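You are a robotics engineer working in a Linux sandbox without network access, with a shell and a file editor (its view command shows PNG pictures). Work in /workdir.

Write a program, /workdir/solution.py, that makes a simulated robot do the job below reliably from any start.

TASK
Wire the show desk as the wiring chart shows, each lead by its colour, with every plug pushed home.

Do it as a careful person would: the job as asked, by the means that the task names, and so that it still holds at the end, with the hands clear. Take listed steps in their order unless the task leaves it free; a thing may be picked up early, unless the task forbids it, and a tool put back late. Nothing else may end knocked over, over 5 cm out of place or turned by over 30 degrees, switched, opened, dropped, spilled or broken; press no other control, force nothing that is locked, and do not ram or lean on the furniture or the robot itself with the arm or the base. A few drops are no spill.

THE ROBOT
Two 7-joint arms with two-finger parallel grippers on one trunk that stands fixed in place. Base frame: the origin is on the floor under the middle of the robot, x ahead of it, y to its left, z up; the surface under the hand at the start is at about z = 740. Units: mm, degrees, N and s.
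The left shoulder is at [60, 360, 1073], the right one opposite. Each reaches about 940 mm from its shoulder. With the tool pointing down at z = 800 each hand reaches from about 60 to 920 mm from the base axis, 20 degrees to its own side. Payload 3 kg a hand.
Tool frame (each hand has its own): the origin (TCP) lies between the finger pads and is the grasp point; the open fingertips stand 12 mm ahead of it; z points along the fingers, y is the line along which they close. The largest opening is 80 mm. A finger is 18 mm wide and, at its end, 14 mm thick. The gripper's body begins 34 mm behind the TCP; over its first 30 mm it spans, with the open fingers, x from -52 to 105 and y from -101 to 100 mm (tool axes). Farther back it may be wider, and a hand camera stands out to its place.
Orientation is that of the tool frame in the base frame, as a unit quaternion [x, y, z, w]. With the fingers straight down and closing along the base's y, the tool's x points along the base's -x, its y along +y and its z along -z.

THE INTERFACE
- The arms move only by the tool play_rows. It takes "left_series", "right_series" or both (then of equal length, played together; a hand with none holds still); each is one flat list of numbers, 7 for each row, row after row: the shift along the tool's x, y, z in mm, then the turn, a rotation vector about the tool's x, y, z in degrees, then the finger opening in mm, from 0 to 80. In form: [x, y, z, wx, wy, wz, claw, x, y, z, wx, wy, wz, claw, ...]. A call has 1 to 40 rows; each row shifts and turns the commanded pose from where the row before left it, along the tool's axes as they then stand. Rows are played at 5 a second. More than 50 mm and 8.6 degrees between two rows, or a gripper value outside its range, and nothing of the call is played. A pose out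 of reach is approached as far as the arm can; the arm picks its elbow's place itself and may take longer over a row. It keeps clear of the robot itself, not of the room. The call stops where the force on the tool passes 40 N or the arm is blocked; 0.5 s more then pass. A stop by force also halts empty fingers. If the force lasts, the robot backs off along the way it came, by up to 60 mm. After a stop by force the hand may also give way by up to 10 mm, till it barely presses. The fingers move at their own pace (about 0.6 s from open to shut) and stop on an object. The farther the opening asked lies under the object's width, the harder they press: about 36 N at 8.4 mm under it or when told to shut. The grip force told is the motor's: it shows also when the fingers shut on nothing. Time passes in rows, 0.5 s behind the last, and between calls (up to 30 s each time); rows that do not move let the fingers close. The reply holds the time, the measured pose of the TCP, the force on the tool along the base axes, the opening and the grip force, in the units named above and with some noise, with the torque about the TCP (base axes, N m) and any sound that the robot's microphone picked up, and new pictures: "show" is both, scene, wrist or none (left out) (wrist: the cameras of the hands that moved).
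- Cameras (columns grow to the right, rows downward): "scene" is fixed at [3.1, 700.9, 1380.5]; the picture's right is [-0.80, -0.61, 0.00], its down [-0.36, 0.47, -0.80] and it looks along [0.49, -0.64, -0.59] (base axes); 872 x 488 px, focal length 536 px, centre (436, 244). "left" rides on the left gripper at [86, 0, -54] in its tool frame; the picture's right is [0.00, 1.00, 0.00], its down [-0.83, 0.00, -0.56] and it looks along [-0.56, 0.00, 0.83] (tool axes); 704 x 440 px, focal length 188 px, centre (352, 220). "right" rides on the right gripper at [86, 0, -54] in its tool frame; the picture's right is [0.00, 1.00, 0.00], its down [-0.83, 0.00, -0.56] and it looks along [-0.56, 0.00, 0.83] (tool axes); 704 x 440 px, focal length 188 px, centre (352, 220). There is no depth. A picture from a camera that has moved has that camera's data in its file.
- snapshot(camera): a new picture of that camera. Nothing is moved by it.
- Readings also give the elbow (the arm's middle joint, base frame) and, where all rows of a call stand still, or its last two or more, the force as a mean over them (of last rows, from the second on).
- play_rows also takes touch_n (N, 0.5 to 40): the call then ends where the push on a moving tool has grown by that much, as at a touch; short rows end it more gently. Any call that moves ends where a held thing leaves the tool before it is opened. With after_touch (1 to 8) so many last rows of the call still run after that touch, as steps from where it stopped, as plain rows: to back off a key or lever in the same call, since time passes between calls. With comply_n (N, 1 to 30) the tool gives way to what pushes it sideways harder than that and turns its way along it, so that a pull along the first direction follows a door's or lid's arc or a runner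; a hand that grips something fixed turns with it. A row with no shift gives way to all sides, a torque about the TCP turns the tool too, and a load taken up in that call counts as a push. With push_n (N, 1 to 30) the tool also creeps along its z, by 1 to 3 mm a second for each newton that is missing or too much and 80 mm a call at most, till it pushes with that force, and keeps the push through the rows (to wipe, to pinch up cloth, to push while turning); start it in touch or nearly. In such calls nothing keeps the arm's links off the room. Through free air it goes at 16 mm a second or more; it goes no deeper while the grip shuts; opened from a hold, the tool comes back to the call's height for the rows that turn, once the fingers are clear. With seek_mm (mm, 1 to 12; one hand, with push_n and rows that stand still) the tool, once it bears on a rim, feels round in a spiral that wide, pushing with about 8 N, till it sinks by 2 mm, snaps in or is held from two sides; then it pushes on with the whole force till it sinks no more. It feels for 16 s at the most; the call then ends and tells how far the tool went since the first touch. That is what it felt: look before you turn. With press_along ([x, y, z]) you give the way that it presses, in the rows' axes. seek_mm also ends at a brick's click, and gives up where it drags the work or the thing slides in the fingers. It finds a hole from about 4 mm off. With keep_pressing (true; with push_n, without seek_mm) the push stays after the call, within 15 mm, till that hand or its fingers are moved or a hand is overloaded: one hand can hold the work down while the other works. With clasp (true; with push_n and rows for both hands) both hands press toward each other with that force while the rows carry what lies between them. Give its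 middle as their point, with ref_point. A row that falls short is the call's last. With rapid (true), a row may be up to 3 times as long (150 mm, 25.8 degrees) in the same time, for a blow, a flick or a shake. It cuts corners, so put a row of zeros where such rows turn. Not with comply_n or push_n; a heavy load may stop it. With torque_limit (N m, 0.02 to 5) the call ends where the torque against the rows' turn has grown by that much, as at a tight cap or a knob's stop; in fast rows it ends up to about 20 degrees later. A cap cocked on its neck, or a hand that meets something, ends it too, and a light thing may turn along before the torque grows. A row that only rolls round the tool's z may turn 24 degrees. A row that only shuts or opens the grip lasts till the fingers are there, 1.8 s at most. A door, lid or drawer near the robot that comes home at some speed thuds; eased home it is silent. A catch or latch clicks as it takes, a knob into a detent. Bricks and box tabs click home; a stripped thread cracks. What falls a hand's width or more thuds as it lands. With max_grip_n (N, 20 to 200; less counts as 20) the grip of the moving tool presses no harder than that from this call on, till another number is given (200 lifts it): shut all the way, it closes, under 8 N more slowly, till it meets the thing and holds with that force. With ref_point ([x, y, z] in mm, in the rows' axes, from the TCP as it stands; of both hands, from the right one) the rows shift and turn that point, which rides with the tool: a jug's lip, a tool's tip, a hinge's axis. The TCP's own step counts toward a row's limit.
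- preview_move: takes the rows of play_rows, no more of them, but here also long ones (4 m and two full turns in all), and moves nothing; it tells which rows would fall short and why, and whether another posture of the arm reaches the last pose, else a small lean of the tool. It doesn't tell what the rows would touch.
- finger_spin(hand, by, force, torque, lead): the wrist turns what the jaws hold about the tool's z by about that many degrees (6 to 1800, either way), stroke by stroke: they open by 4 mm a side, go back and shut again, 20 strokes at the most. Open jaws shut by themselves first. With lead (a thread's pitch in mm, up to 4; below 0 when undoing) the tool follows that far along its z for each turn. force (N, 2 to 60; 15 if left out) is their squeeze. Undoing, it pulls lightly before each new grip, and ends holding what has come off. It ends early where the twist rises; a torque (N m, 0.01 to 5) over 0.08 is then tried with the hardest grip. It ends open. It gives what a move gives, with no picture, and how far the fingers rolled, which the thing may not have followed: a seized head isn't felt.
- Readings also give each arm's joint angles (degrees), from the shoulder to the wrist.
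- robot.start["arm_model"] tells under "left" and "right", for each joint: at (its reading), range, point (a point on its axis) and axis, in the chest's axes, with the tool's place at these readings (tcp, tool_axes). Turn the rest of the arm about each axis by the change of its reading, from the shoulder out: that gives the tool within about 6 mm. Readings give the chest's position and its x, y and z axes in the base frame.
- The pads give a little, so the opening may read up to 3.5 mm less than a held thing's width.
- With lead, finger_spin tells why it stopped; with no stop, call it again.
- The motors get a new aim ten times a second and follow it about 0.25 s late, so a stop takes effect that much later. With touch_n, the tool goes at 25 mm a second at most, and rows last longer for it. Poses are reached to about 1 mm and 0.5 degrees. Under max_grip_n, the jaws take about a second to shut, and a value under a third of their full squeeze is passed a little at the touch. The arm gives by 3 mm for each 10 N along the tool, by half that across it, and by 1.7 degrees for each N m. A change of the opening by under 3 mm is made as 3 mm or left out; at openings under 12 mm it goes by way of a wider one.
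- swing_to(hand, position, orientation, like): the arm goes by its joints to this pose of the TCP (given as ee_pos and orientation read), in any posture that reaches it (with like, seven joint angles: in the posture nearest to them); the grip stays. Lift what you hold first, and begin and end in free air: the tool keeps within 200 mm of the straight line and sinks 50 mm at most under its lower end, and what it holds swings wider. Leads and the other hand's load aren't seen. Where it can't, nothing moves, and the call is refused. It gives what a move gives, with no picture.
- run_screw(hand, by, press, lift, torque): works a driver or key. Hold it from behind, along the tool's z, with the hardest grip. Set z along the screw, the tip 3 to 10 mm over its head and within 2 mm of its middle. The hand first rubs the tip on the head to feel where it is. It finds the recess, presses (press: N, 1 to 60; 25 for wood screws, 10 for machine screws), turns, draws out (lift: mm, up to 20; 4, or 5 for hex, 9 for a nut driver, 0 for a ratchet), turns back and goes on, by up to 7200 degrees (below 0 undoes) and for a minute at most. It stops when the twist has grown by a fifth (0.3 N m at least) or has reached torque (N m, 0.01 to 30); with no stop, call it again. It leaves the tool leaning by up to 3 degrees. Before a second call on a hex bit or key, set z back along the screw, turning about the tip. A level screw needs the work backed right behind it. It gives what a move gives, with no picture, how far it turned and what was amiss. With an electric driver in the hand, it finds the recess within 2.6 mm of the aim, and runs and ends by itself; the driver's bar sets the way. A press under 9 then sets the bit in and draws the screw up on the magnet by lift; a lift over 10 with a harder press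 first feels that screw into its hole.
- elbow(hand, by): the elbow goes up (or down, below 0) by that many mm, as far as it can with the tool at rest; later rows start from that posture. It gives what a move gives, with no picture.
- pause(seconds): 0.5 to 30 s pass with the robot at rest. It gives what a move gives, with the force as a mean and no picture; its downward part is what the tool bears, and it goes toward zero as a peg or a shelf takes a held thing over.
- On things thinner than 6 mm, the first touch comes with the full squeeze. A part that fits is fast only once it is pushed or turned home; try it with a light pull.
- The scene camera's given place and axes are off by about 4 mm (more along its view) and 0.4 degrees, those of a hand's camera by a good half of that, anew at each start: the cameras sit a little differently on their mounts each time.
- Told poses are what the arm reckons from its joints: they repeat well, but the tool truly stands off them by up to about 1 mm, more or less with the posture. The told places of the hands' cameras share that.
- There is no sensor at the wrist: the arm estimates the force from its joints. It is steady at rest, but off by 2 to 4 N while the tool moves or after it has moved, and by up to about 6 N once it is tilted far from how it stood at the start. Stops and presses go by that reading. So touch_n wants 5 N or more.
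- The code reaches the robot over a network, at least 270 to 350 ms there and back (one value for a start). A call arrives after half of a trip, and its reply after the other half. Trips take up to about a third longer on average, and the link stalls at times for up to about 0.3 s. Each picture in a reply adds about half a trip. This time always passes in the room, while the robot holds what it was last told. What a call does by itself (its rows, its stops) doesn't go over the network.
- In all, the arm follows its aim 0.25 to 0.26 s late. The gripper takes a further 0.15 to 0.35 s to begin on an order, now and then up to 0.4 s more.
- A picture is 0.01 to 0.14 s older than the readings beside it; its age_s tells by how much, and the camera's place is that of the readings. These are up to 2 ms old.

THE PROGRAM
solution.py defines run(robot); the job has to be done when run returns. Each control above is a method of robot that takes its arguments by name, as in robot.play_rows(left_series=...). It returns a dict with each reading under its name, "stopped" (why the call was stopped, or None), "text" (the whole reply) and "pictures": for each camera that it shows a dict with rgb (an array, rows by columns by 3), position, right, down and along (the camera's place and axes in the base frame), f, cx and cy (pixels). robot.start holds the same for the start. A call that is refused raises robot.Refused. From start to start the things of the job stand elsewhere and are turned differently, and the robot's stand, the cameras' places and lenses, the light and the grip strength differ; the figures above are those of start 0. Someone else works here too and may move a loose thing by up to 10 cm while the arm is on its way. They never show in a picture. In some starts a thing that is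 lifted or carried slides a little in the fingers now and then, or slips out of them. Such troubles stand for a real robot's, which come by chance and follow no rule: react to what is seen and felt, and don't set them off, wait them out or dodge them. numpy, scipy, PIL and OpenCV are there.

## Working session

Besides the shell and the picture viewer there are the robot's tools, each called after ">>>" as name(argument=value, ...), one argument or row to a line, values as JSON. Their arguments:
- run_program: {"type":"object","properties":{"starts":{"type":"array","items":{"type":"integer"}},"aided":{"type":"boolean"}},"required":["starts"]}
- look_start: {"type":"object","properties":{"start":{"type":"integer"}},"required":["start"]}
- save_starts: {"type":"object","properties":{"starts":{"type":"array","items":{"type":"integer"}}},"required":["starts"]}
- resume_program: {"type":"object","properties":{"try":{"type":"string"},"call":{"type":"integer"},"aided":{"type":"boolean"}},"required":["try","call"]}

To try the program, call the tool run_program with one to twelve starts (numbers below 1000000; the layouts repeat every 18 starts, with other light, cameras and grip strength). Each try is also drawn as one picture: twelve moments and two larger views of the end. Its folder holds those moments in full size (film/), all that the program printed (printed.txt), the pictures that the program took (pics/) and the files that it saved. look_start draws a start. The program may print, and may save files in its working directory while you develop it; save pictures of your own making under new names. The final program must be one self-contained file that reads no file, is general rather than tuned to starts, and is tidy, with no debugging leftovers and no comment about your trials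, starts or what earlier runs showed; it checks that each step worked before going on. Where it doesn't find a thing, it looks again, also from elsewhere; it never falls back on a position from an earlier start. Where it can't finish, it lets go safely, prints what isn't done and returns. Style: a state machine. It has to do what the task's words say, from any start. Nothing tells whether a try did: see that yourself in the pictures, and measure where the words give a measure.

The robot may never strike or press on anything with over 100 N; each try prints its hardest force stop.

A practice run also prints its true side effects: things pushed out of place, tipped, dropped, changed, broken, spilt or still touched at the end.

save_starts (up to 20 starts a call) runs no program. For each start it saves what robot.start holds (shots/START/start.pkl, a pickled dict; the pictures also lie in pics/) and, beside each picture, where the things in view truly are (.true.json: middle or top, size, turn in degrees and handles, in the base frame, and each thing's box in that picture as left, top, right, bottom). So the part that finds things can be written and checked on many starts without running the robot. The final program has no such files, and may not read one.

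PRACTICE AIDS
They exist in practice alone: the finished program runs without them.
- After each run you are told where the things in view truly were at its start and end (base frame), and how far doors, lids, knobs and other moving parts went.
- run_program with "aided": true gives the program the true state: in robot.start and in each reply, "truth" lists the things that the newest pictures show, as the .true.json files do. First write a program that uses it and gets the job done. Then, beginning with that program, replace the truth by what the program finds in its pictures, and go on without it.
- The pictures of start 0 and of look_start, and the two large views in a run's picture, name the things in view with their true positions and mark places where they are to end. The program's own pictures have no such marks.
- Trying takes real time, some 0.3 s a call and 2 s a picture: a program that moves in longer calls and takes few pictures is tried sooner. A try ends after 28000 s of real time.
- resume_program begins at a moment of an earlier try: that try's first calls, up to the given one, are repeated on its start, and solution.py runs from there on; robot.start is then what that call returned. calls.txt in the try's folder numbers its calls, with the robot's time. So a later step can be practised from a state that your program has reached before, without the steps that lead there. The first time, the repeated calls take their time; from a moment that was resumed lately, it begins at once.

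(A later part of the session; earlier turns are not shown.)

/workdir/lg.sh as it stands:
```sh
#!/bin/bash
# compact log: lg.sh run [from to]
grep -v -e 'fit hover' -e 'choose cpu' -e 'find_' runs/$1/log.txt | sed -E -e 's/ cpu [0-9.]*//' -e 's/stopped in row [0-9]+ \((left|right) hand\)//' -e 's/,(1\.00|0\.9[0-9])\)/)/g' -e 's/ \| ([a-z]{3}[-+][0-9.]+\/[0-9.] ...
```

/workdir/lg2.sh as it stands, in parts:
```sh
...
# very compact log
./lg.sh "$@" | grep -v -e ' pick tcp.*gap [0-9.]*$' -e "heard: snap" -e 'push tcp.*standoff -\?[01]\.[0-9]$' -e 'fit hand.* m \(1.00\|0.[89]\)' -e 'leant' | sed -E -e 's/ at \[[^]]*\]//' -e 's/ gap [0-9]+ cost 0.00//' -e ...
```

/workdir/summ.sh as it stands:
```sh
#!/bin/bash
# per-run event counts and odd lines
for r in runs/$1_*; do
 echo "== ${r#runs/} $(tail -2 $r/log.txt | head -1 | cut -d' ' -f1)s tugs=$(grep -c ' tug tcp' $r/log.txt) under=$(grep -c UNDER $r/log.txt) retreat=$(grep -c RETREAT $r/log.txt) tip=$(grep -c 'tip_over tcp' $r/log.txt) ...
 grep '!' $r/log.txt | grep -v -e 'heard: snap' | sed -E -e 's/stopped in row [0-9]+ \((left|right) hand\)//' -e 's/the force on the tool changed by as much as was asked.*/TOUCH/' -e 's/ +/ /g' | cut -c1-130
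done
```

```bash
cd /workdir && ./summ.sh 017
```

```text
== 017_start36 711.2s tugs=1 under=4 retreat=0 tip=0 repush=0 lay=0 missed=0 doubt=0 search=0 END []
== 017_start41 978.5s tugs=7 under=10 retreat=0 tip=0 repush=0 lay=0 missed=0 doubt=0 search=0 END []
== 017_start42 889.8s tugs=5 under=9 retreat=1 tip=0 repush=1 lay=0 missed=0 doubt=0 search=0 END []
 ! 529.6 [-90.2 348.2 17.3] F [1.0, 2.0, 1.7] gap 11.9 [": TOUCH
 ! 535.5 [-158.1 342. 21. ] F [2.5, 0.3, 1.7] gap 2.9 [": TOUCH
 ! 571.6 [-15.7 395.1 39.4] F [-1.2, 1.4, 0.6] gap 20.2 ['the left : [1.1, 0.6, 0.4]', ': sank; ']
 ! short 572.6 [-15.6 395. 39.5] [6.2 0.5]
 ! short 573.6 [-15.7 395.1 39.5] [6.3 0.4]
== 017_start43 1292.6s tugs=14 under=19 retreat=0 tip=0 repush=4 lay=0 missed=0 doubt=0 search=1 END []
 ! 315.3 [-16.6 137. 39.8] F [0.9, 1.1, 1.0] gap 20.2 ['the left : [1.1, 0.5, 0.5]', ': sank; ']
 ! short 316.4 [-16.5 136.9 39.8] [6.9 0.5]
 ! short 317.4 [-16.5 136.9 39.9] [6. 0.3]
 ! 483.6 [-117.4 -315.8 13.3] F [-1.7, 0.4, -1.4] gap 30.1 [': the force on the tool passed its limit at 40 N (the readings are fr
 ! 792.1 [-16.5 393.9 39. ] F [5.2, 3.7, 0.9] gap 20.2 ['the left : [0.8, 0.7, 0.4]', ': sank; ']
 ! short 793.2 [-16.4 393.9 38.9] [6.7 0.5]
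 ! short 794.2 [-16.4 393.9 38.9] [6.8 0.3]
 ! 819.5 [-163.2 281.3 21.4] F [0.5, -0.4, 3.3] gap 11.8 [": TOUCH
 ! 842.6 [-159.7 286.3 20.1] F [2.0, 2.0, 4.4] gap 12.2 [": TOUCH
 ! 867.8 [-174.8 267.1 19.1] F [-0.9, 1.2, 2.9] gap 11.8 [": TOUCH
 ! short 932.4 [-168. 227.3 88.9] [3.2 0.4]
 ! 964.4 [-16.2 393.8 38.7] F [0.8, 2.7, 0.5] gap 20.2 ['the left : [1.0, 0.7, -0.4]', ': sank; ']
 ! short 965.4 [-16.1 393.8 38.7] [5.9 0.4]
 ! short 966.4 [-16.2 393.8 38.7] [5. 0.2]
 ! short 997.4 [-169.6 214.9 16.9] [3.3 0. ]
 ! 1030.8 [-16. 393.8 39. ] F [0.6, 2.1, 0.8] gap 20.2 ['the left : [1.2, 0.7, 0.3]', ': sank; ']
 ! short 1031.9 [-16. 393.8 39.1] [6.5 0.5]
 ! short 1032.9 [-16. 393.8 39.1] [5.7 0.3]
== 017_start44 838.8s tugs=2 under=8 retreat=2 tip=0 repush=1 lay=0 missed=0 doubt=0 search=0 END []
 ! 545.3 [-15.8 396.2 40.5] F [-10.3, 2.8, 6.5] gap 20.0 ['the left : [0.3, 0.3, 0.1]']
 ! short 546.4 [-15.7 396.3 40.6] [4.7 0.9]
 ! short 547.5 [-15.7 396.3 40.7] [8.4 0. ]
== 017_start45 907.5s tugs=5 under=8 retreat=0 tip=0 repush=0 lay=0 missed=0 doubt=0 search=0 END []
 ! short 501.3 [ -20.5 -261. 89.6] [3.3 0.1]
== 017_start47 1230.7s tugs=4 under=15 retreat=0 tip=0 repush=3 lay=6 missed=0 doubt=0 search=4 END []
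 ! 387.8 [-120.3 -152. 17.6] F [0.0, -0.4, 1.7] gap 16.2 [": TOUCH
 ! 513.5 [-69. 193.6 60.4] F [-0.7, 1.0, -0.3] gap 20.2 [": TOUCH
 ! 703.7 [-126.3 19. 14.9] F [0.5, 0.4, 0.6] gap 16.5 [": TOUCH
 ! 767.1 [-15.3 -19.5 38.8] F [-0.9, 1.5, 0.9] gap 11.9 ['the right : [0.3, 0.3, -0.4]', ': sank; ']
 ! short 768.1 [-15.2 -19.5 38.8] [5.4 0.3]
 ! short 769.1 [-15.2 -19.5 38.8] [4.7 0.2]
 ! 825.8 [-183.6 -163.7 22.6] F [3.2, 2.7, 0.2] gap 3.2 [": TOUCH
 ! 862.8 [ -15.9 -262.5 38.7] F [-0.5, 1.9, -0.3] gap 11.9 ['the right : [0.7, 0.4, 0.0]', ': sank; ']
 ! short 863.9 [ -15.8 -262.5 38.7] [6.4 0.3]
 ! short 865.0 [ -15.8 -262.5 38.7] [5.6 0. ]
 ! 899.7 [-15.9 -19.3 38.6] F [-0.1, 0.3, 0.7] gap 11.9 ['the right : [1.0, 0.4, -0.1]', ': sank; ']
 ! short 900.9 [-15.8 -19.3 38.6] [5.6 0.2]
 ! short 901.9 [-15.8 -19.3 38.6] [4.3 0.2]
 ! 946.3 [-126.3 16.9 14.7] F [0.5, 0.4, 1.4] gap 16.5 [": TOUCH
 ! 987.1 [-124.4 -2. 18.4] F [0.5, 0.2, -1.1] gap 16.5 [": TOUCH
 ! 1029.8 [-126.2 17.4 22. ] F [1.3, 1.0, -0.9] gap 16.5 [": TOUCH
== 017_start48 1190.0s tugs=7 under=19 retreat=0 tip=0 repush=6 lay=0 missed=1 doubt=0 search=2 END []
 ! 560.1 [ -20. -261.3 41.7] F [-8.6, -2.8, 1.0] gap 11.8 ['the right : [2.9, 0.0, 3.1]']
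 ! short 562.2 [ -15.5 -261. 40.7] [7.2 0.6]
 ! 647.1 [-18.7 -17.4 39.1] F [1.1, 0.6, -0.2] gap 12.0 ['the right : [4.7, 0.7, 1.1]', ': sank; ']
 ! short 648.3 [-17.7 -17.3 39.4] [7.9 0.7]
 ! 720.4 [-114.7 -187.1 16.8] F [-1.2, -0.8, 2.5] gap 19.0 [": TOUCH
 ! 726.1 [-179. -190.8 22.4] F [5.4, -0.6, 0.6] gap 2.8 [": TOUCH
 ! short 729.9 [-175.7 -192.4 87.8] [4.3 0.3]
 ! 771.4 [-15.9 -18.2 39.6] F [-7.3, 2.3, -2.5] gap 12.0 ['the right : [1.2, -0.1, 0.5]']
 ! short 772.5 [-15.7 -18.2 39.7] [4.4 0.8]
 ! short 773.5 [-15.8 -18.4 39.6] [7.7 0.5]
 ! short 776.6 [-14.9 -20.1 94.3] [4.7 0.7]
 ! 806.5 [ -16.2 -260.7 39.6] F [-0.8, 0.4, 0.2] gap 11.8 ['the right : [0.8, 0.4, 0.7]', ': sank; ']
 ! short 807.5 [ -16.1 -260.7 39.5] [6.4 0.3]
 ! short 808.5 [ -16.1 -260.7 39.4] [6.3 0.1]
 ! 838.6 [-182.5 -184.8 23. ] F [5.0, 0.4, 0.2] gap 3.1 [": TOUCH
 ! short 840.8 [-179.3 -185.1 24.2] [3.4 0.2]
 ! short 842.4 [-178.3 -184.8 86.5] [3.7 0.5]
 ! 876.4 [-16. -18.4 39.6] F [0.0, -0.2, 1.1] gap 11.8 ['the right : [0.8, -0.5, 0.5]', ': sank; ']
 ! short 877.4 [-16. -18.3 39.6] [5.7 0.5]
 ! short 878.4 [-16. -18.4 39.5] [6.1 0.4]
 ! 910.4 [-183.5 -105.9 21.9] F [3.1, -1.8, 0.8] gap 3.1 [": TOUCH
 ! short 913.6 [-179.7 -108.1 88. ] [4.8 0.6]
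 ! 949.7 [ -17.5 -171.2 41. ] F [-2.2, -0.3, 1.1] gap 16.2 ['the right : [1.7, -0.3, 0.8]', ': sank; ']
 ! short 950.8 [ -17.4 -171.1 41.1] [6.6 0.5]
 ! short 952.5 [ -17.5 -171.2 41.1] [7. 0.2]
 ! 987.1 [ -16.4 -261. 39.9] F [-1.7, 1.0, -0.2] gap 12.0 ['the right : [0.8, 0.1, 1.2]', ': sank; ']
 ! short 988.2 [ -16.3 -261. 39.8] [6.6 0.6]
 ! short 989.2 [ -16.3 -261. 39.6] [6.9 0.3]
 ! 1044.8 [-184. -134. 22.6] F [3.6, -2.7, -0.8] gap 3.1 [": TOUCH
 ! short 1047.5 [-181.3 -135.4 23.6] [3.2 0.1]
 ! short 1049.0 [-181. -134.5 86.6] [3.5 0.4]
 ! 1080.6 [ -17.2 -261.1 39.5] F [-1.7, -1.2, 1.0] gap 12.0 ['the right : [0.8, 0.0, 1.1]', ': sank; ']
 ! short 1081.7 [ -17. -261.2 39.3] [6.8 0.6]
 ! short 1082.7 [ -17. -261.1 39.1] [7.3 0.3]
== 017_start50 1086.5s tugs=7 under=15 retreat=1 tip=0 repush=3 lay=0 missed=0 doubt=0 search=2 END []
 ! 580.4 [-204.7 -120.3 17.4] F [-0.9, 1.2, 2.9] gap 12.1 [": TOUCH
 ! 609.6 [-113.8 -16.8 23. ] F [2.1, 2.0, 0.3] gap 3.4 [": TOUCH
 ! 761.1 [-17.3 12.6 38.7] F [-6.9, -0.5, -0.5] gap 16.4 ['the right : [0.7, -0.4, 0.3]']
 ! short 762.3 [-17.2 12.6 38.8] [6.8 0.5]
 ! short 763.3 [-17.3 12.5 38.8] [9. 0.4]
 ! 795.8 [-183.3 19.8 21. ] F [3.3, 1.3, 0.0] gap 2.5 [": TOUCH
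 ! short 799.1 [-178.4 18.4 88.2] [5.4 0.5]
 ! 842.3 [-17.9 12.4 39.1] F [-3.4, 5.0, 0.1] gap 16.4 ['the right : [0.8, -0.3, 0.8]']
 ! short 843.4 [-17.9 12.5 39.2] [6. 1.]
 ! short 844.5 [-17.9 12.4 39.2] [6.7 0.2]
 ! 879.7 [ -16.9 -178.8 40.2] F [-2.0, 3.1, 0.8] gap 16.1 ['the right : [0.9, -0.2, 0.8]', ': sank; ']
 ! short 880.9 [ -16.8 -178.8 40.3] [7.1 0.3]
 ! short 881.9 [ -16.8 -178.8 40.3] [7.7 0. ]
== 017_start51 728.3s tugs=1 under=5 retreat=0 tip=0 repush=0 lay=0 missed=0 doubt=0 search=0 END []
 ! 496.4 [ -19.4 -254.6 42.5] F [-0.6, -0.1, -1.2] gap 11.6 ['the right : [3.7, 0.2, 3.4]', ': sank; ']
 ! short 498.6 [ -15. -254.7 41.1] [5.9 0.6]
== 017_start52 786.1s tugs=3 under=7 retreat=1 tip=0 repush=0 lay=0 missed=0 doubt=0 search=0 END []
== 017_start53 842.0s tugs=1 under=10 retreat=0 tip=0 repush=2 lay=0 missed=0 doubt=0 search=0 END []
 ! 504.6 [-181.8 259.1 22.4] F [5.2, -2.4, 0.5] gap 2.6 [": TOUCH
 ! 541.1 [-15.8 100. 39.8] F [0.0, 0.1, 0.8] gap 15.3 ['the left : [0.7, 0.3, 1.1]', ': sank; ']
 ! short 542.4 [-15.7 99.9 39.8] [6.5 0.3]
 ! short 543.5 [-15.7 99.9 39.8] [5.7 0.2]
 ! 604.7 [-23.6 394.4 42.7] F [-7.2, -4.9, -2.0] gap 19.8 ['the left : [3.3, -0.3, -1.6]']
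 ! short 607.1 [-19.5 394.5 42.8] [7.4 0.5]
 ! 807.0 [-17.1 348.9 39.5] F [4.3, 0.5, 1.9] gap 15.3 ['the left : [0.7, 0.0, 0.8]', ': sank; ']
 ! short 808.1 [-17. 348.8 39.5] [7.1 0.4]
 ! short 809.2 [-17. 348.8 39.5] [5.8 0. ]
```

```bash
cd /workdir && grep -A8 'choose Kd' runs/017_start45/log.txt | cut -c1-260 | sed -E 's/ cpu [0-9.]*//' | head -12; grep -o 'bla[-+][^ ]* bla[-+][^ ]*' runs/017_start45/log.txt | tr '\n' ';'; echo; ./lg.sh 017_start47 340 1231 | grep -v -e short -e 'square_up' -e 'fit hand.* m \(1.00\|0.9\)' -e 'heard: snap' | sed -E -e 's/ [A-Z][md]=//g' -e 's/ at \[[^]]*\]//' -e 's/ (UNDER|cost 0.00)//g' | cut -c1-150
```

```text
462.9 choose Kd try1 at [ -62.7 -110.8   14.3] yaw -12 tilt 8 gap 22 cost 0.00 | Gd:X Om:0.4 -> pick
     fit hover [0.  0.2 0. ] [ 0.  -0.4  1.3] m 0.78 v 60
476.6 pick tcp [ -62.7 -110.4   14.1] yaw -11.8 tilt 8.1 gap 11.8 -> lift
     fit hand [ 0.  -0.3 -0.2] [-0.   0.8 -0.3] m 0.99 v 61
     ! 497.5 [ -17.2 -260.8   38.8] F [5.1, 0.3, -0.6] gap 11.8 ['the right : [6.5, -0.7, -0.2]', 'heard: snap', 'stopped in row 10 (right hand): sank; ']
497.5 push tcp [ -17.2 -260.8   38.8] yaw 1.9 tilt 8.3 gap 11.8 standoff 0.1 -> let_go
     ! short 501.3 [ -20.5 -261.    89.6] [3.3 0.1]
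513.5 survey v62 Om(-137,-104,6.0,-2,0.99) Od(-139,-165,6.0,-2,1.00) Km= Kd= Bm(-97,-294,6.9,-4,1.00) Bd(-102,-354,6.6,-5,1.00) | bla+0.9/0.86/0.94 bla-1.0/0.97/0.87 -> choose
513.5 choose Om try1 at [-140.  -104.3   14.3] yaw -2 tilt 8 gap 26 cost 0.00 UNDER | Gd:X Od:0.5 -> pick
bla+0.9/0.86/0.94 bla-1.0/0.97/0.87;bla+0.7/0.81/0.94 bla-1.1/0.93/0.84;bla+0.7/0.80/0.94 bla-1.0/0.93/0.85;bla+0.8/0.84/0.92 bla-0.9/0.94/0.85;bla+0.6/0.79/0.93 bla-0.9/0.92/0.86;bla+0.6/0.81/0.93 bla-1.0/0.93/0.86;bla+0.6/0.79/0.93 bla-1.1/0.93/0.87;bla+0.8/0.81/0.93 bla-1.0/0.91/0.86;
346.9 push tcp [-15.9 -19.3 40. ] yaw 0.1 tilt 6.1 gap 11.9 standoff -1.1
362.9 survey v49 Om(-61,-161,6.3,-17) Od(-80,-218,6.4,-19) Bm(-101,-298,6.6,-30) Bd(-130,-351,6.4,-30)
362.9 choose Od try1 yaw -19 tilt 8 gap 22 cost 0.08 | Ym:X Rd:0.1 Od:0.1
374.3 pick tcp [ -82.4 -217.1 14. ] yaw -18.8 tilt 8.1 gap 16.2
 fit hand [-0.6 -0.7 1.8] [ 1. -16.6 1.5] m 0.79 v 53
382.3 carry -> lay_down
 ! 387.8 [-120.3 -152. 17.6] F [0.0, -0.4, 1.7] gap 16.2 [": TOUCH
387.8 lay_down tcp [-120.3 -152. 17.6] yaw -1.4 tilt -7.9 gap 16.2
401.7 survey v54 Om(-113,-153,9.5,18) Od(-82,-178,6.4,-13) Bm(-101,-298,6.6,-30) Bd(-130,-351,6.4,-30)
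401.7 choose Od try2 yaw -13 tilt 8 gap 26 | Ym:X Rd:0.1 Om:X
414.0 pick tcp [ -85.1 -177.7 14.5] yaw -12.8 tilt 7.7 gap 16.2
430.9 push tcp [ -15.7 -172.2 41.1] yaw -0.4 tilt 7.0 gap 16.2 standoff -1.1
444.8 survey v59 Om(-62,-122,10.4,48) Bm(-101,-298,6.8,-30) Bd(-130,-351,6.7,-30)
460.0 survey v62 Ym(-183,230,8.3,-76,0.85) Rm(-88,18,9.6,-1) Rd(-86,78,9.1,-1)
460.0 choose Ym try2 yaw -76 tilt -25 gap 12 cost 1.04 TUG to [-211.1 359.8 22.9] | Ym:X Rd:0.1 Om:0.4 -> tug
477.4 tug tcp [-211.2 360.2 18.1] yaw -75.5 tilt -24.9 gap 2.7
491.4 survey v65 Ym(-214,283,7.9,-81,0.77) Rm(-88,18,9.6,-1) Rd(-86,78,9.3,-1)
491.4 choose Ym try3 yaw -81 tilt -20 gap 30 cost 0.60 | Ym:0.6 Rd:0.1 Om:0.4
504.3 pick tcp [-214.2 285.3 16.7] yaw -81.5 tilt -20.0 gap 20.2
509.4 carry -> lay_down
 ! 513.5 [-69. 193.6 60.4] F [-0.7, 1.0, -0.3] gap 20.2 [": TOUCH
513.5 lay_down tcp [-69. 193.6 60.4] yaw -1.6 tilt -40.6 gap 20.2
526.5 survey v70 Ym(-55,183,8.1,-25) Rm(-88,19,10.2,-1) Rd(-86,78,9.6,-1)
526.5 choose Ym try4 yaw -19 tilt 8 gap 32 cost 0.10 | Ym:0.1 Rd:0.2 Om:0.4
538.1 pick tcp [-56.8 183.9 13.9] yaw -19.0 tilt 7.8 gap 20.5
 fit hand [ 1.1 0.1 -6. ] [-1.1 -4.6 -0.1] m 0.81 v 74
559.3 push tcp [ -9.3 132.7 46.3] yaw 0.1 tilt -0.3 gap 20.0 standoff -6.2
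573.7 survey v75 Rm(-88,18,10.0,-1) Rd(-86,78,9.4,-1)
573.7 choose Rd try1 yaw -1 tilt 8 gap 20 cost 0.18 | Rd:0.2 Om:0.4
584.7 pick tcp [-93. 78.6 14.9] yaw -1.6 tilt 7.7 gap 13.8
601.3 push tcp [-18.4 252.8 39.5] yaw -0.1 tilt 3.6 gap 13.8 standoff -1.9
616.0 survey v80 Rm(-87,27,9.8,-50)
616.0 choose Rm try1 yaw -44 tilt 8 gap 26 cost 0.10 | Rm:0.1 Om:0.4
626.7 pick tcp [-89.6 29.1 14.6] yaw -43.7 tilt 7.9 gap 14.0
646.5 push tcp [-14. 56.6 38.7] yaw -0.3 tilt 5.5 gap 14.0 standoff -2.3
661.0 survey v85
674.7 survey v88 Om(-62,-122,10.6,48) Bm(-101,-298,7.1,-30) Bd(-130,-351,6.9,-30)
674.7 choose Om try1 yaw 24 tilt 8 gap 36 cost 0.40 | Om:0.4
685.8 pick tcp [ -64.4 -124.3 18.5] yaw 24.1 tilt 7.8 gap 16.5
 fit hand [ 0.3 -0.6 1.2] [-1. 0.2 0.2] m 0.89 v 92
697.1 carry -> lay_down
 ! 703.7 [-126.3 19. 14.9] F [0.5, 0.4, 0.6] gap 16.5 [": TOUCH
703.7 lay_down tcp [-126.3 19. 14.9] yaw -0.2 tilt 29.0 gap 16.5
720.0 survey v93 Om? Bm(-101,-298,6.8,-30) Bd(-130,-351,6.7,-30) -> survey
733.2 survey v96 Om? Km(-14,-20,31.7,-0,0.82) Bm(-101,-298,7.3,-30) Bd(-130,-350,7.1,-30) -> survey
746.7 survey v99 Om(-40,-33,5.5,67,0.00) Km(-13,-20,31.9,-1) Bm(-101,-298,6.5,-30) Bd(-130,-351,6.2,-30)
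746.7 choose Km try2 yaw -1 tilt 8 gap 22 | Om:X
 ! 767.1 [-15.3 -19.5 38.8] F [-0.9, 1.5, 0.9] gap 11.9 ['the right : [0.3, 0.3, -0.4]', ': sank; ']
769.1 push tcp [-15.2 -19.5 38.8] yaw 0.0 tilt 6.9 gap 11.9 standoff -1.6
783.8 survey v103 Om? Bm(-101,-298,7.1,-30) Bd(-130,-350,7.0,-30) -> survey
795.3 survey v106 Om? Bm(-101,-298,7.0,-30) Bd(-130,-351,6.9,-30) -> survey
808.9 survey v109 Om(-47,-40,5.5,35,0.00) Bm(-100,-299,6.2,-30) Bd(-130,-351,6.2,-30)
808.9 choose Om try2 yaw 51 tilt -10 gap 12 cost 0.83 TUG to [-219.8 -196.5 21.6] | Om:X -> tug
 ! 825.8 [-183.6 -163.7 22.6] F [3.2, 2.7, 0.2] gap 3.2 [": TOUCH
825.8 tug tcp [-183.6 -163.7 22.6] yaw 51.3 tilt -9.9 gap 3.2
842.6 survey v112 Om(-71,-88,10.4,35) Km(-13,-22,32.2,3,0.88) Kd(-14,-262,33.0,-3) Bm(-101,-298,7.0,-30) Bd(-130,-350,6.9,-30)
842.6 choose Kd try2 yaw -3 tilt 8 gap 22 | Om:0.1
 ! 862.8 [ -15.9 -262.5 38.7] F [-0.5, 1.9, -0.3] gap 11.9 ['the right : [0.7, 0.4, 0.0]', ': sank; ']
865.0 push tcp [ -15.8 -262.5 38.7] yaw -0.3 tilt 7.9 gap 11.9 standoff -0.6
880.1 survey v116 Om(-71,-88,10.0,35) Km(-14,-22,31.9,2,0.88) Bm(-100,-299,6.7,-30) Bd(-130,-351,6.6,-30)
880.1 choose Km try3 yaw 2 tilt 8 gap 22 | Om:0.1
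 ! 899.7 [-15.9 -19.3 38.6] F [-0.1, 0.3, 0.7] gap 11.9 ['the right : [1.0, 0.4, -0.1]', ': sank; ']
901.9 push tcp [-15.8 -19.3 38.6] yaw -0.1 tilt 7.0 gap 11.9 standoff -1.3
917.7 survey v120 Om(-71,-88,10.4,35) Bm(-101,-298,7.1,-30) Bd(-130,-350,6.9,-30)
917.7 choose Om try3 yaw 29 tilt 8 gap 28 cost 0.10 | Om:0.1
928.6 pick tcp [-73.4 -90.7 18.6] yaw 28.9 tilt 7.9 gap 16.5
 fit hand [ 0. -0.5 0.1] [0.2 2.4 0.9] m 0.84 v 124
938.6 carry -> lay_down
 ! 946.3 [-126.3 16.9 14.7] F [0.5, 0.4, 1.4] gap 16.5 [": TOUCH
946.3 lay_down tcp [-126.3 16.9 14.7] yaw -1.0 tilt 31.0 gap 16.5
963.9 survey v125 Om(-100,22,11.6,43) Bm(-101,-298,7.0,-30) Bd(-130,-351,6.9,-30)
963.9 choose Om try4 yaw 43 tilt 8 gap 26
975.1 pick tcp [-101.5 19.9 19.3] yaw 43.3 tilt 7.9 gap 16.5
 fit hand [-0.1 -1.5 0.3] [ 1.5 1.7 -5.7] m 0.88 v 129
979.4 carry -> lay_down
 ! 987.1 [-124.4 -2. 18.4] F [0.5, 0.2, -1.1] gap 16.5 [": TOUCH
987.1 lay_down tcp [-124.4 -2. 18.4] yaw 5.7 tilt 37.0 gap 16.5
1004.7 survey v130 Om(-101,5,11.7,44) Bm(-100,-298,6.7,-30) Bd(-130,-351,6.5,-30)
1004.7 choose Om try5 yaw 44 tilt 8 gap 26
1015.6 pick tcp [-103.5 3. 19.3] yaw 43.6 tilt 7.8 gap 16.5
 fit hand [-0.2 -0.5 -0.2] [0.5 2. 1.1] m 0.86 v 134
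1023.1 carry -> lay_down
 ! 1029.8 [-126.2 17.4 22. ] F [1.3, 1.0, -0.9] gap 16.5 [": TOUCH
1029.8 lay_down tcp [-126.2 17.4 22. ] yaw -1.1 tilt 39.2 gap 16.5
1046.6 survey v135 Om(-71,-31,10.8,33) Bm(-101,-299,6.6,-30) Bd(-130,-351,6.4,-30)
1046.6 choose Om try6 yaw 41 tilt 8 gap 12 cost 1.23 TUG to [-214.7 -42. 21.3] | Om:X -> tug
1063.7 tug tcp [-214.3 -42. 16.7] yaw 3.6 tilt 8.0 gap 3.0
1077.8 survey v138 Om(-179,-14,6.9,39) Bm(-101,-298,6.8,-30) Bd(-130,-351,6.6,-30)
1077.8 choose Om try7 yaw 39 tilt 8 gap 26
1089.1 pick tcp [-181.3 -16.5 14.1] yaw 38.6 tilt 8.3 gap 16.5
1107.3 push tcp [-17.7 18.3 38.2] yaw 1.2 tilt 15.6 gap 16.5 standoff -0.7
1121.4 survey v143 Bm(-101,-298,7.0,-30) Bd(-130,-351,6.9,-30)
1121.4 choose Bm try1 yaw -30 tilt 8 gap 30
1133.0 pick tcp [-103.6 -296.9 13.5] yaw -29.7 tilt 8.1 gap 20.2
1158.2 push tcp [-14.7 -95.1 39.3] yaw -0.1 tilt 7.6 gap 20.2 standoff -2.4
1172.2 survey v148 Bd(-127,-350,7.1,-56)
1172.2 choose Bd try1 yaw -56 tilt 8 gap 30
1183.3 pick tcp [-129.2 -347.4 14.1] yaw -55.6 tilt 8.0 gap 20.2
1199.3 push tcp [ -14.5 -352.3 40.5] yaw 0.2 tilt 3.2 gap 20.2 standoff -1.8
1212.8 survey v153
1226.6 survey v156
1230.7 finish -> None
END []
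```

```bash
cd /workdir && wc -l src/* && cat build.sh && cat src/a_base.py src/m_arm.py
```

```text
  134 src/a_base.py
  123 src/b_view.py
  139 src/c_desk.py
  164 src/d_plug.py
  152 src/e_cords.py
  179 src/f_grasp.py
  145 src/g_order.py
  126 src/m_arm.py
  338 src/p_job.py
 1500 total
#!/bin/bash
cd /workdir
cat src/[a-y]_*.py > solution.py
if [ "$1" != final ]; then cat dbg_log.py dbg_job.py $2 >> solution.py; fi
python3 -m py_compile solution.py && wc -l solution.py
"""Wire the show desk as its chart shows.

The program finds the row of devices, reads the chart and measures the sockets.  Then it looks
over the leads, chooses the next plug so that no cord comes to lie on one that is still loose, and
pushes it home, till the pictures show every plug in its socket.

Lengths are in mm and angles in degrees.  Poses are in the desk frame: its origin lies on the table
at the middle of the devices' fronts, with x into the panels, y to the left and z up.
"""
import itertools
from dataclasses import dataclass, field
from functools import cached_property

import cv2
import numpy as np
from scipy import ndimage
from scipy.optimize import least_squares
from scipy.spatial.transform import Rotation
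from scipy.special import expit

TABLE_HEIGHT = 740.0
DEVICE_HEIGHT, SOCKET_HEIGHT = 60.0, 32.0
MIXER_PORTS, DEVICE_PORTS = 8, 6

BODY, BOOT = 28.0, 10.0             # lengths of a plug's body and of its strain relief
CORD_RADIUS, CORD_LENGTH = 2.2, 400.0


@dataclass(frozen=True)
class Kind:
    """A lead's colour (hue; None for black) and the shape of its plugs."""
    hue: float
    width: float
    height: float
    tip: float
    round: bool


KINDS = {
    'yellow': Kind(46.0, 21.0, 12.0, 9.0, False),
    'green': Kind(135.0, 16.0, 14.0, 13.0, False),
    'red': Kind(2.0, 15.0, 15.0, 30.0, True),
    'orange': Kind(25.0, 17.0, 11.0, 9.0, False),
    'black': Kind(None, 13.0, 13.0, 10.0, True),
    'blue': Kind(218.0, 21.0, 12.0, 9.0, False),
}
COLOURS = list(KINDS)
NOTHING = np.zeros((0, 3))          # no points


# ---------------------------------------------------------------------------------- geometry

def turn(axes, *angles):
    return Rotation.from_euler(axes, [angles], degrees=True).as_matrix()[0]


def heading(yaw):
    yaw = np.radians(yaw)
    return np.stack([np.cos(yaw), np.sin(yaw), np.zeros_like(yaw)], axis=-1)


def bearing(vector):
    return np.degrees(np.arctan2(vector[1], vector[0]))


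def wrap(angle, period=360.0):
    return (angle + period / 2) % period - period / 2


def box(xs, ys, zs):
    """All points with these x, y and z values."""
    return np.stack(np.meshgrid(xs, ys, zs, indexing='ij'), axis=-1).reshape(-1, 3).astype(float)


def outside(x, y, back, front, half_width):
    """How far points lie outside a rectangle along the x axis; below 0 within it."""
    along, across = np.maximum(back - x, x - front), np.abs(y) - half_width
    return np.hypot(np.maximum(along, 0), np.maximum(across, 0)) + np.minimum(np.maximum(along, across), 0)


@dataclass(eq=False)
class Pose:
    """A place and the axes that go with it."""
    p: np.ndarray
    R: np.ndarray

    def out(self, points):
        return np.asarray(points, float) @ self.R.T + self.p

    def into(self, points):
        return (np.asarray(points, float) - self.p) @ self.R

    def __matmul__(self, other):
        return Pose(self.out(other.p), self.R @ other.R)

    def inverse(self):
        return Pose(-self.p @ self.R, self.R.T)

    def shifted(self, shift):
        return Pose(self.p + shift, self.R)

    def at_height(self, z):
        return Pose(np.array([self.p[0], self.p[1], z]), self.R)

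    def nudged(self, change):
        """Shifted by change[:3] and turned by change[3:], both along its own axes."""
        change = np.asarray(change, float)
        return self @ Pose(change[:3], Rotation.from_rotvec(change[3:], degrees=True).as_matrix())

    @property
    def yaw(self):
        return bearing(self.R[:, 0])

    @property
    def pitch(self):
        """How far the x axis points upward."""
        return np.degrees(np.arcsin(np.clip(self.R[2, 0], -1, 1)))


def level(x, y, z, yaw=0.0):
    """The upright pose at this place that faces along yaw."""
    c, s, _ = heading(yaw)
    return Pose(np.array([x, y, z], float), np.array([[c, -s, 0.0], [s, c, 0.0], [0.0, 0.0, 1.0]]))


def tool_at(x, y, z, yaw=0.0, tilt=0.0):
    """Fingers down, camera behind them, facing along yaw; tilt swings the fingers forward."""
    c, s, _ = heading(tilt)
    return level(x, y, z, yaw) @ Pose(np.zeros(3), np.array([[-c, 0.0, s], [0.0, 1.0, 0.0], [-s, 0.0, -c]]))


def facing(tool):
    return bearing(tool.R[:, 1]) - 90.0


# ---------------------------------------------------------------------------------- the arms

SHOULDER = np.array([60.0, 360.0, 1073.0])      # the left one, in the base frame
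HOVER_Z, CARRY_Z, TRAVEL_Z, SURVEY_Z = 63.0, 75.0, 140.0, 160.0     # heights of the TCP
GIVE = 0.3                                      # mm for each N on the tool
UPRIGHT = [0.0, 0.0, 0.0, 130.0, 0.0, 60.0, 0.0]    # joint angles with the elbow over the shoulder


class Arm:
    """One arm: its last reading, the pose it was last told, and moves to poses in its frame."""

    def __init__(self, robot, name):
        self.robot, self.name = robot, name
        self.side = 1 if name == 'left' else -1
        self.frame = level(0, 0, TABLE_HEIGHT)      # the desk frame as this arm reckons it
        self.mount = np.zeros(6)                    # the error of its camera's mount
        self._note(robot.start)
        self.aim, self.grip = self.pose, min(self.gap, 80.0)

    def _note(self, reply):
        self.reply = reply
        self.pose = self.frame.inverse() @ Pose(np.array(reply[self.name + '_ee_pos'], float),
                                                Rotation.from_quat(reply[self.name + '_orientation']).as_matrix())
        self.gap = float(reply[self.name + '_finger_gap'])

    def _arrive(self, reply, end):
        """Notes the reply to a move that was to lead to the pose end; True if nothing stopped it."""
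        self._note(reply)
        shift, angle = self.off_by(end)
        self.aim = self.pose if reply['stopped'] or shift > 2.5 or angle > 1.0 else end
        return not reply['stopped']

    def shift_frame(self, origin):
        """Takes this pose as the origin of the desk frame from now on."""
        self.frame = self.frame @ origin
        self.pose, self.aim = origin.inverse() @ self.pose, origin.inverse() @ self.aim

    def off_by(self, pose):
        """How far the tool stands from this pose, in mm and in degrees."""
        return (np.linalg.norm(pose.p - self.pose.p),
                np.degrees(Rotation.from_matrix(pose.R.T @ self.pose.R).magnitude()))

    def corrected(self, pose):
        """The aim that brings the tool to this nearby pose, given how far it stands off its aim now."""
        return pose.shifted(self.aim.p - self.pose.p)

    def reaches(self, tool):
        """Whether the arm can go down to this pose and up again without folding or twisting too far."""
        x, y, z = (self.frame @ tool.at_height(CARRY_Z)).out([0, 0, -207]) - SHOULDER * [1, self.side, 1]
        outward = self.side * wrap(facing(tool))
        return np.hypot(np.hypot(x, y) - 88, z) > 225 and -165 < outward < 115 + 0.5 * self.side * bearing([x, y])

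    def play(self, rows, end, **options):
        """Plays rows that lead to the pose end; True if nothing stopped them."""
        series = {self.name + '_series': [float(x) for row in rows for x in row]}
        return self._arrive(self.robot.play_rows(**series, **options), end)

    def swing(self, pose):
        """Goes through free air by the joints, since straight moves let the elbow drift aside."""
        goal = self.frame @ pose
        try:
            reply = self.robot.swing_to(hand=self.name, position=goal.p.tolist(), like=UPRIGHT,
                                        orientation=Rotation.from_matrix(goal.R).as_quat().tolist())
        except self.robot.Refused:
            return self.move(pose)
        return self._arrive(reply, pose)

    def move(self, *poses, grip=None, step=40.0, rest=0, look=False, **options):
        """Goes through these poses in straight lines; True if nothing stopped it."""
        self.grip = self.grip if grip is None else float(np.clip(grip, 0, 80))
        rows, ends, here = [], [], self.aim
        for pose in poses:
            spin = Rotation.from_matrix(here.R.T @ pose.R).as_rotvec(degrees=True)
            count = int(np.ceil(max(np.linalg.norm(pose.p - here.p) / step, np.linalg.norm(spin) / 7, 1)))
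            shift = (pose.p - here.p) / count
            for _ in range(count):
                change = np.concatenate([shift @ here.R, spin / count])
                here = here.nudged(change)
                rows.append([*change, self.grip])
                ends.append(here)
        for _ in range(max(rest, int(look))):
            rows.append([0.0] * 6 + [self.grip])
            ends.append(here)
        for first in range(0, len(rows), 40):
            last = min(first + 40, len(rows))
            if look and last == len(rows):
                options['show'] = 'wrist'
            if not self.play(rows[first:last], ends[last - 1], **options):
                return False
        return True

    def feel(self, *poses, force=9.0, **options):
        """Goes slowly through these poses and stops at a touch; True if there was none."""
        return self.move(*poses, step=10.0, touch_n=force, **options)

    def give_way(self):
        """Takes the strain out of the arm, which would else spring forward when it lets go."""
        force = np.array(self.reply[self.name + '_force']) @ self.frame.R
        if np.linalg.norm(force) > 8:
            self.move(self.aim.shifted(GIVE * force))
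            self.aim = self.pose

    def view(self):
        """The picture of this hand's camera as it stands now."""
        picture = (self.reply.get('pictures') or {}).get(self.name)
        if picture is None:
            picture = self.robot.snapshot(camera=self.name)['pictures'][self.name]
        return View(picture, self.frame, self.pose, self.gap, self.mount)

    def look(self, pose):
        """The picture from this pose, with the fingers out of the way."""
        self.swing(pose)
        self.move(pose, grip=80, look=True)
        return self.view()

    def rise(self, z):
        """Goes straight up to at least this height."""
        if self.aim.p[2] < z:
            self.move(self.aim.at_height(z), step=20.0)

    def park(self):
        rest = tool_at(-120.0, 370.0 * self.side, 300.0)
        if self.off_by(rest)[0] > 10:
            self.rise(SURVEY_Z)
            self.swing(rest)
```

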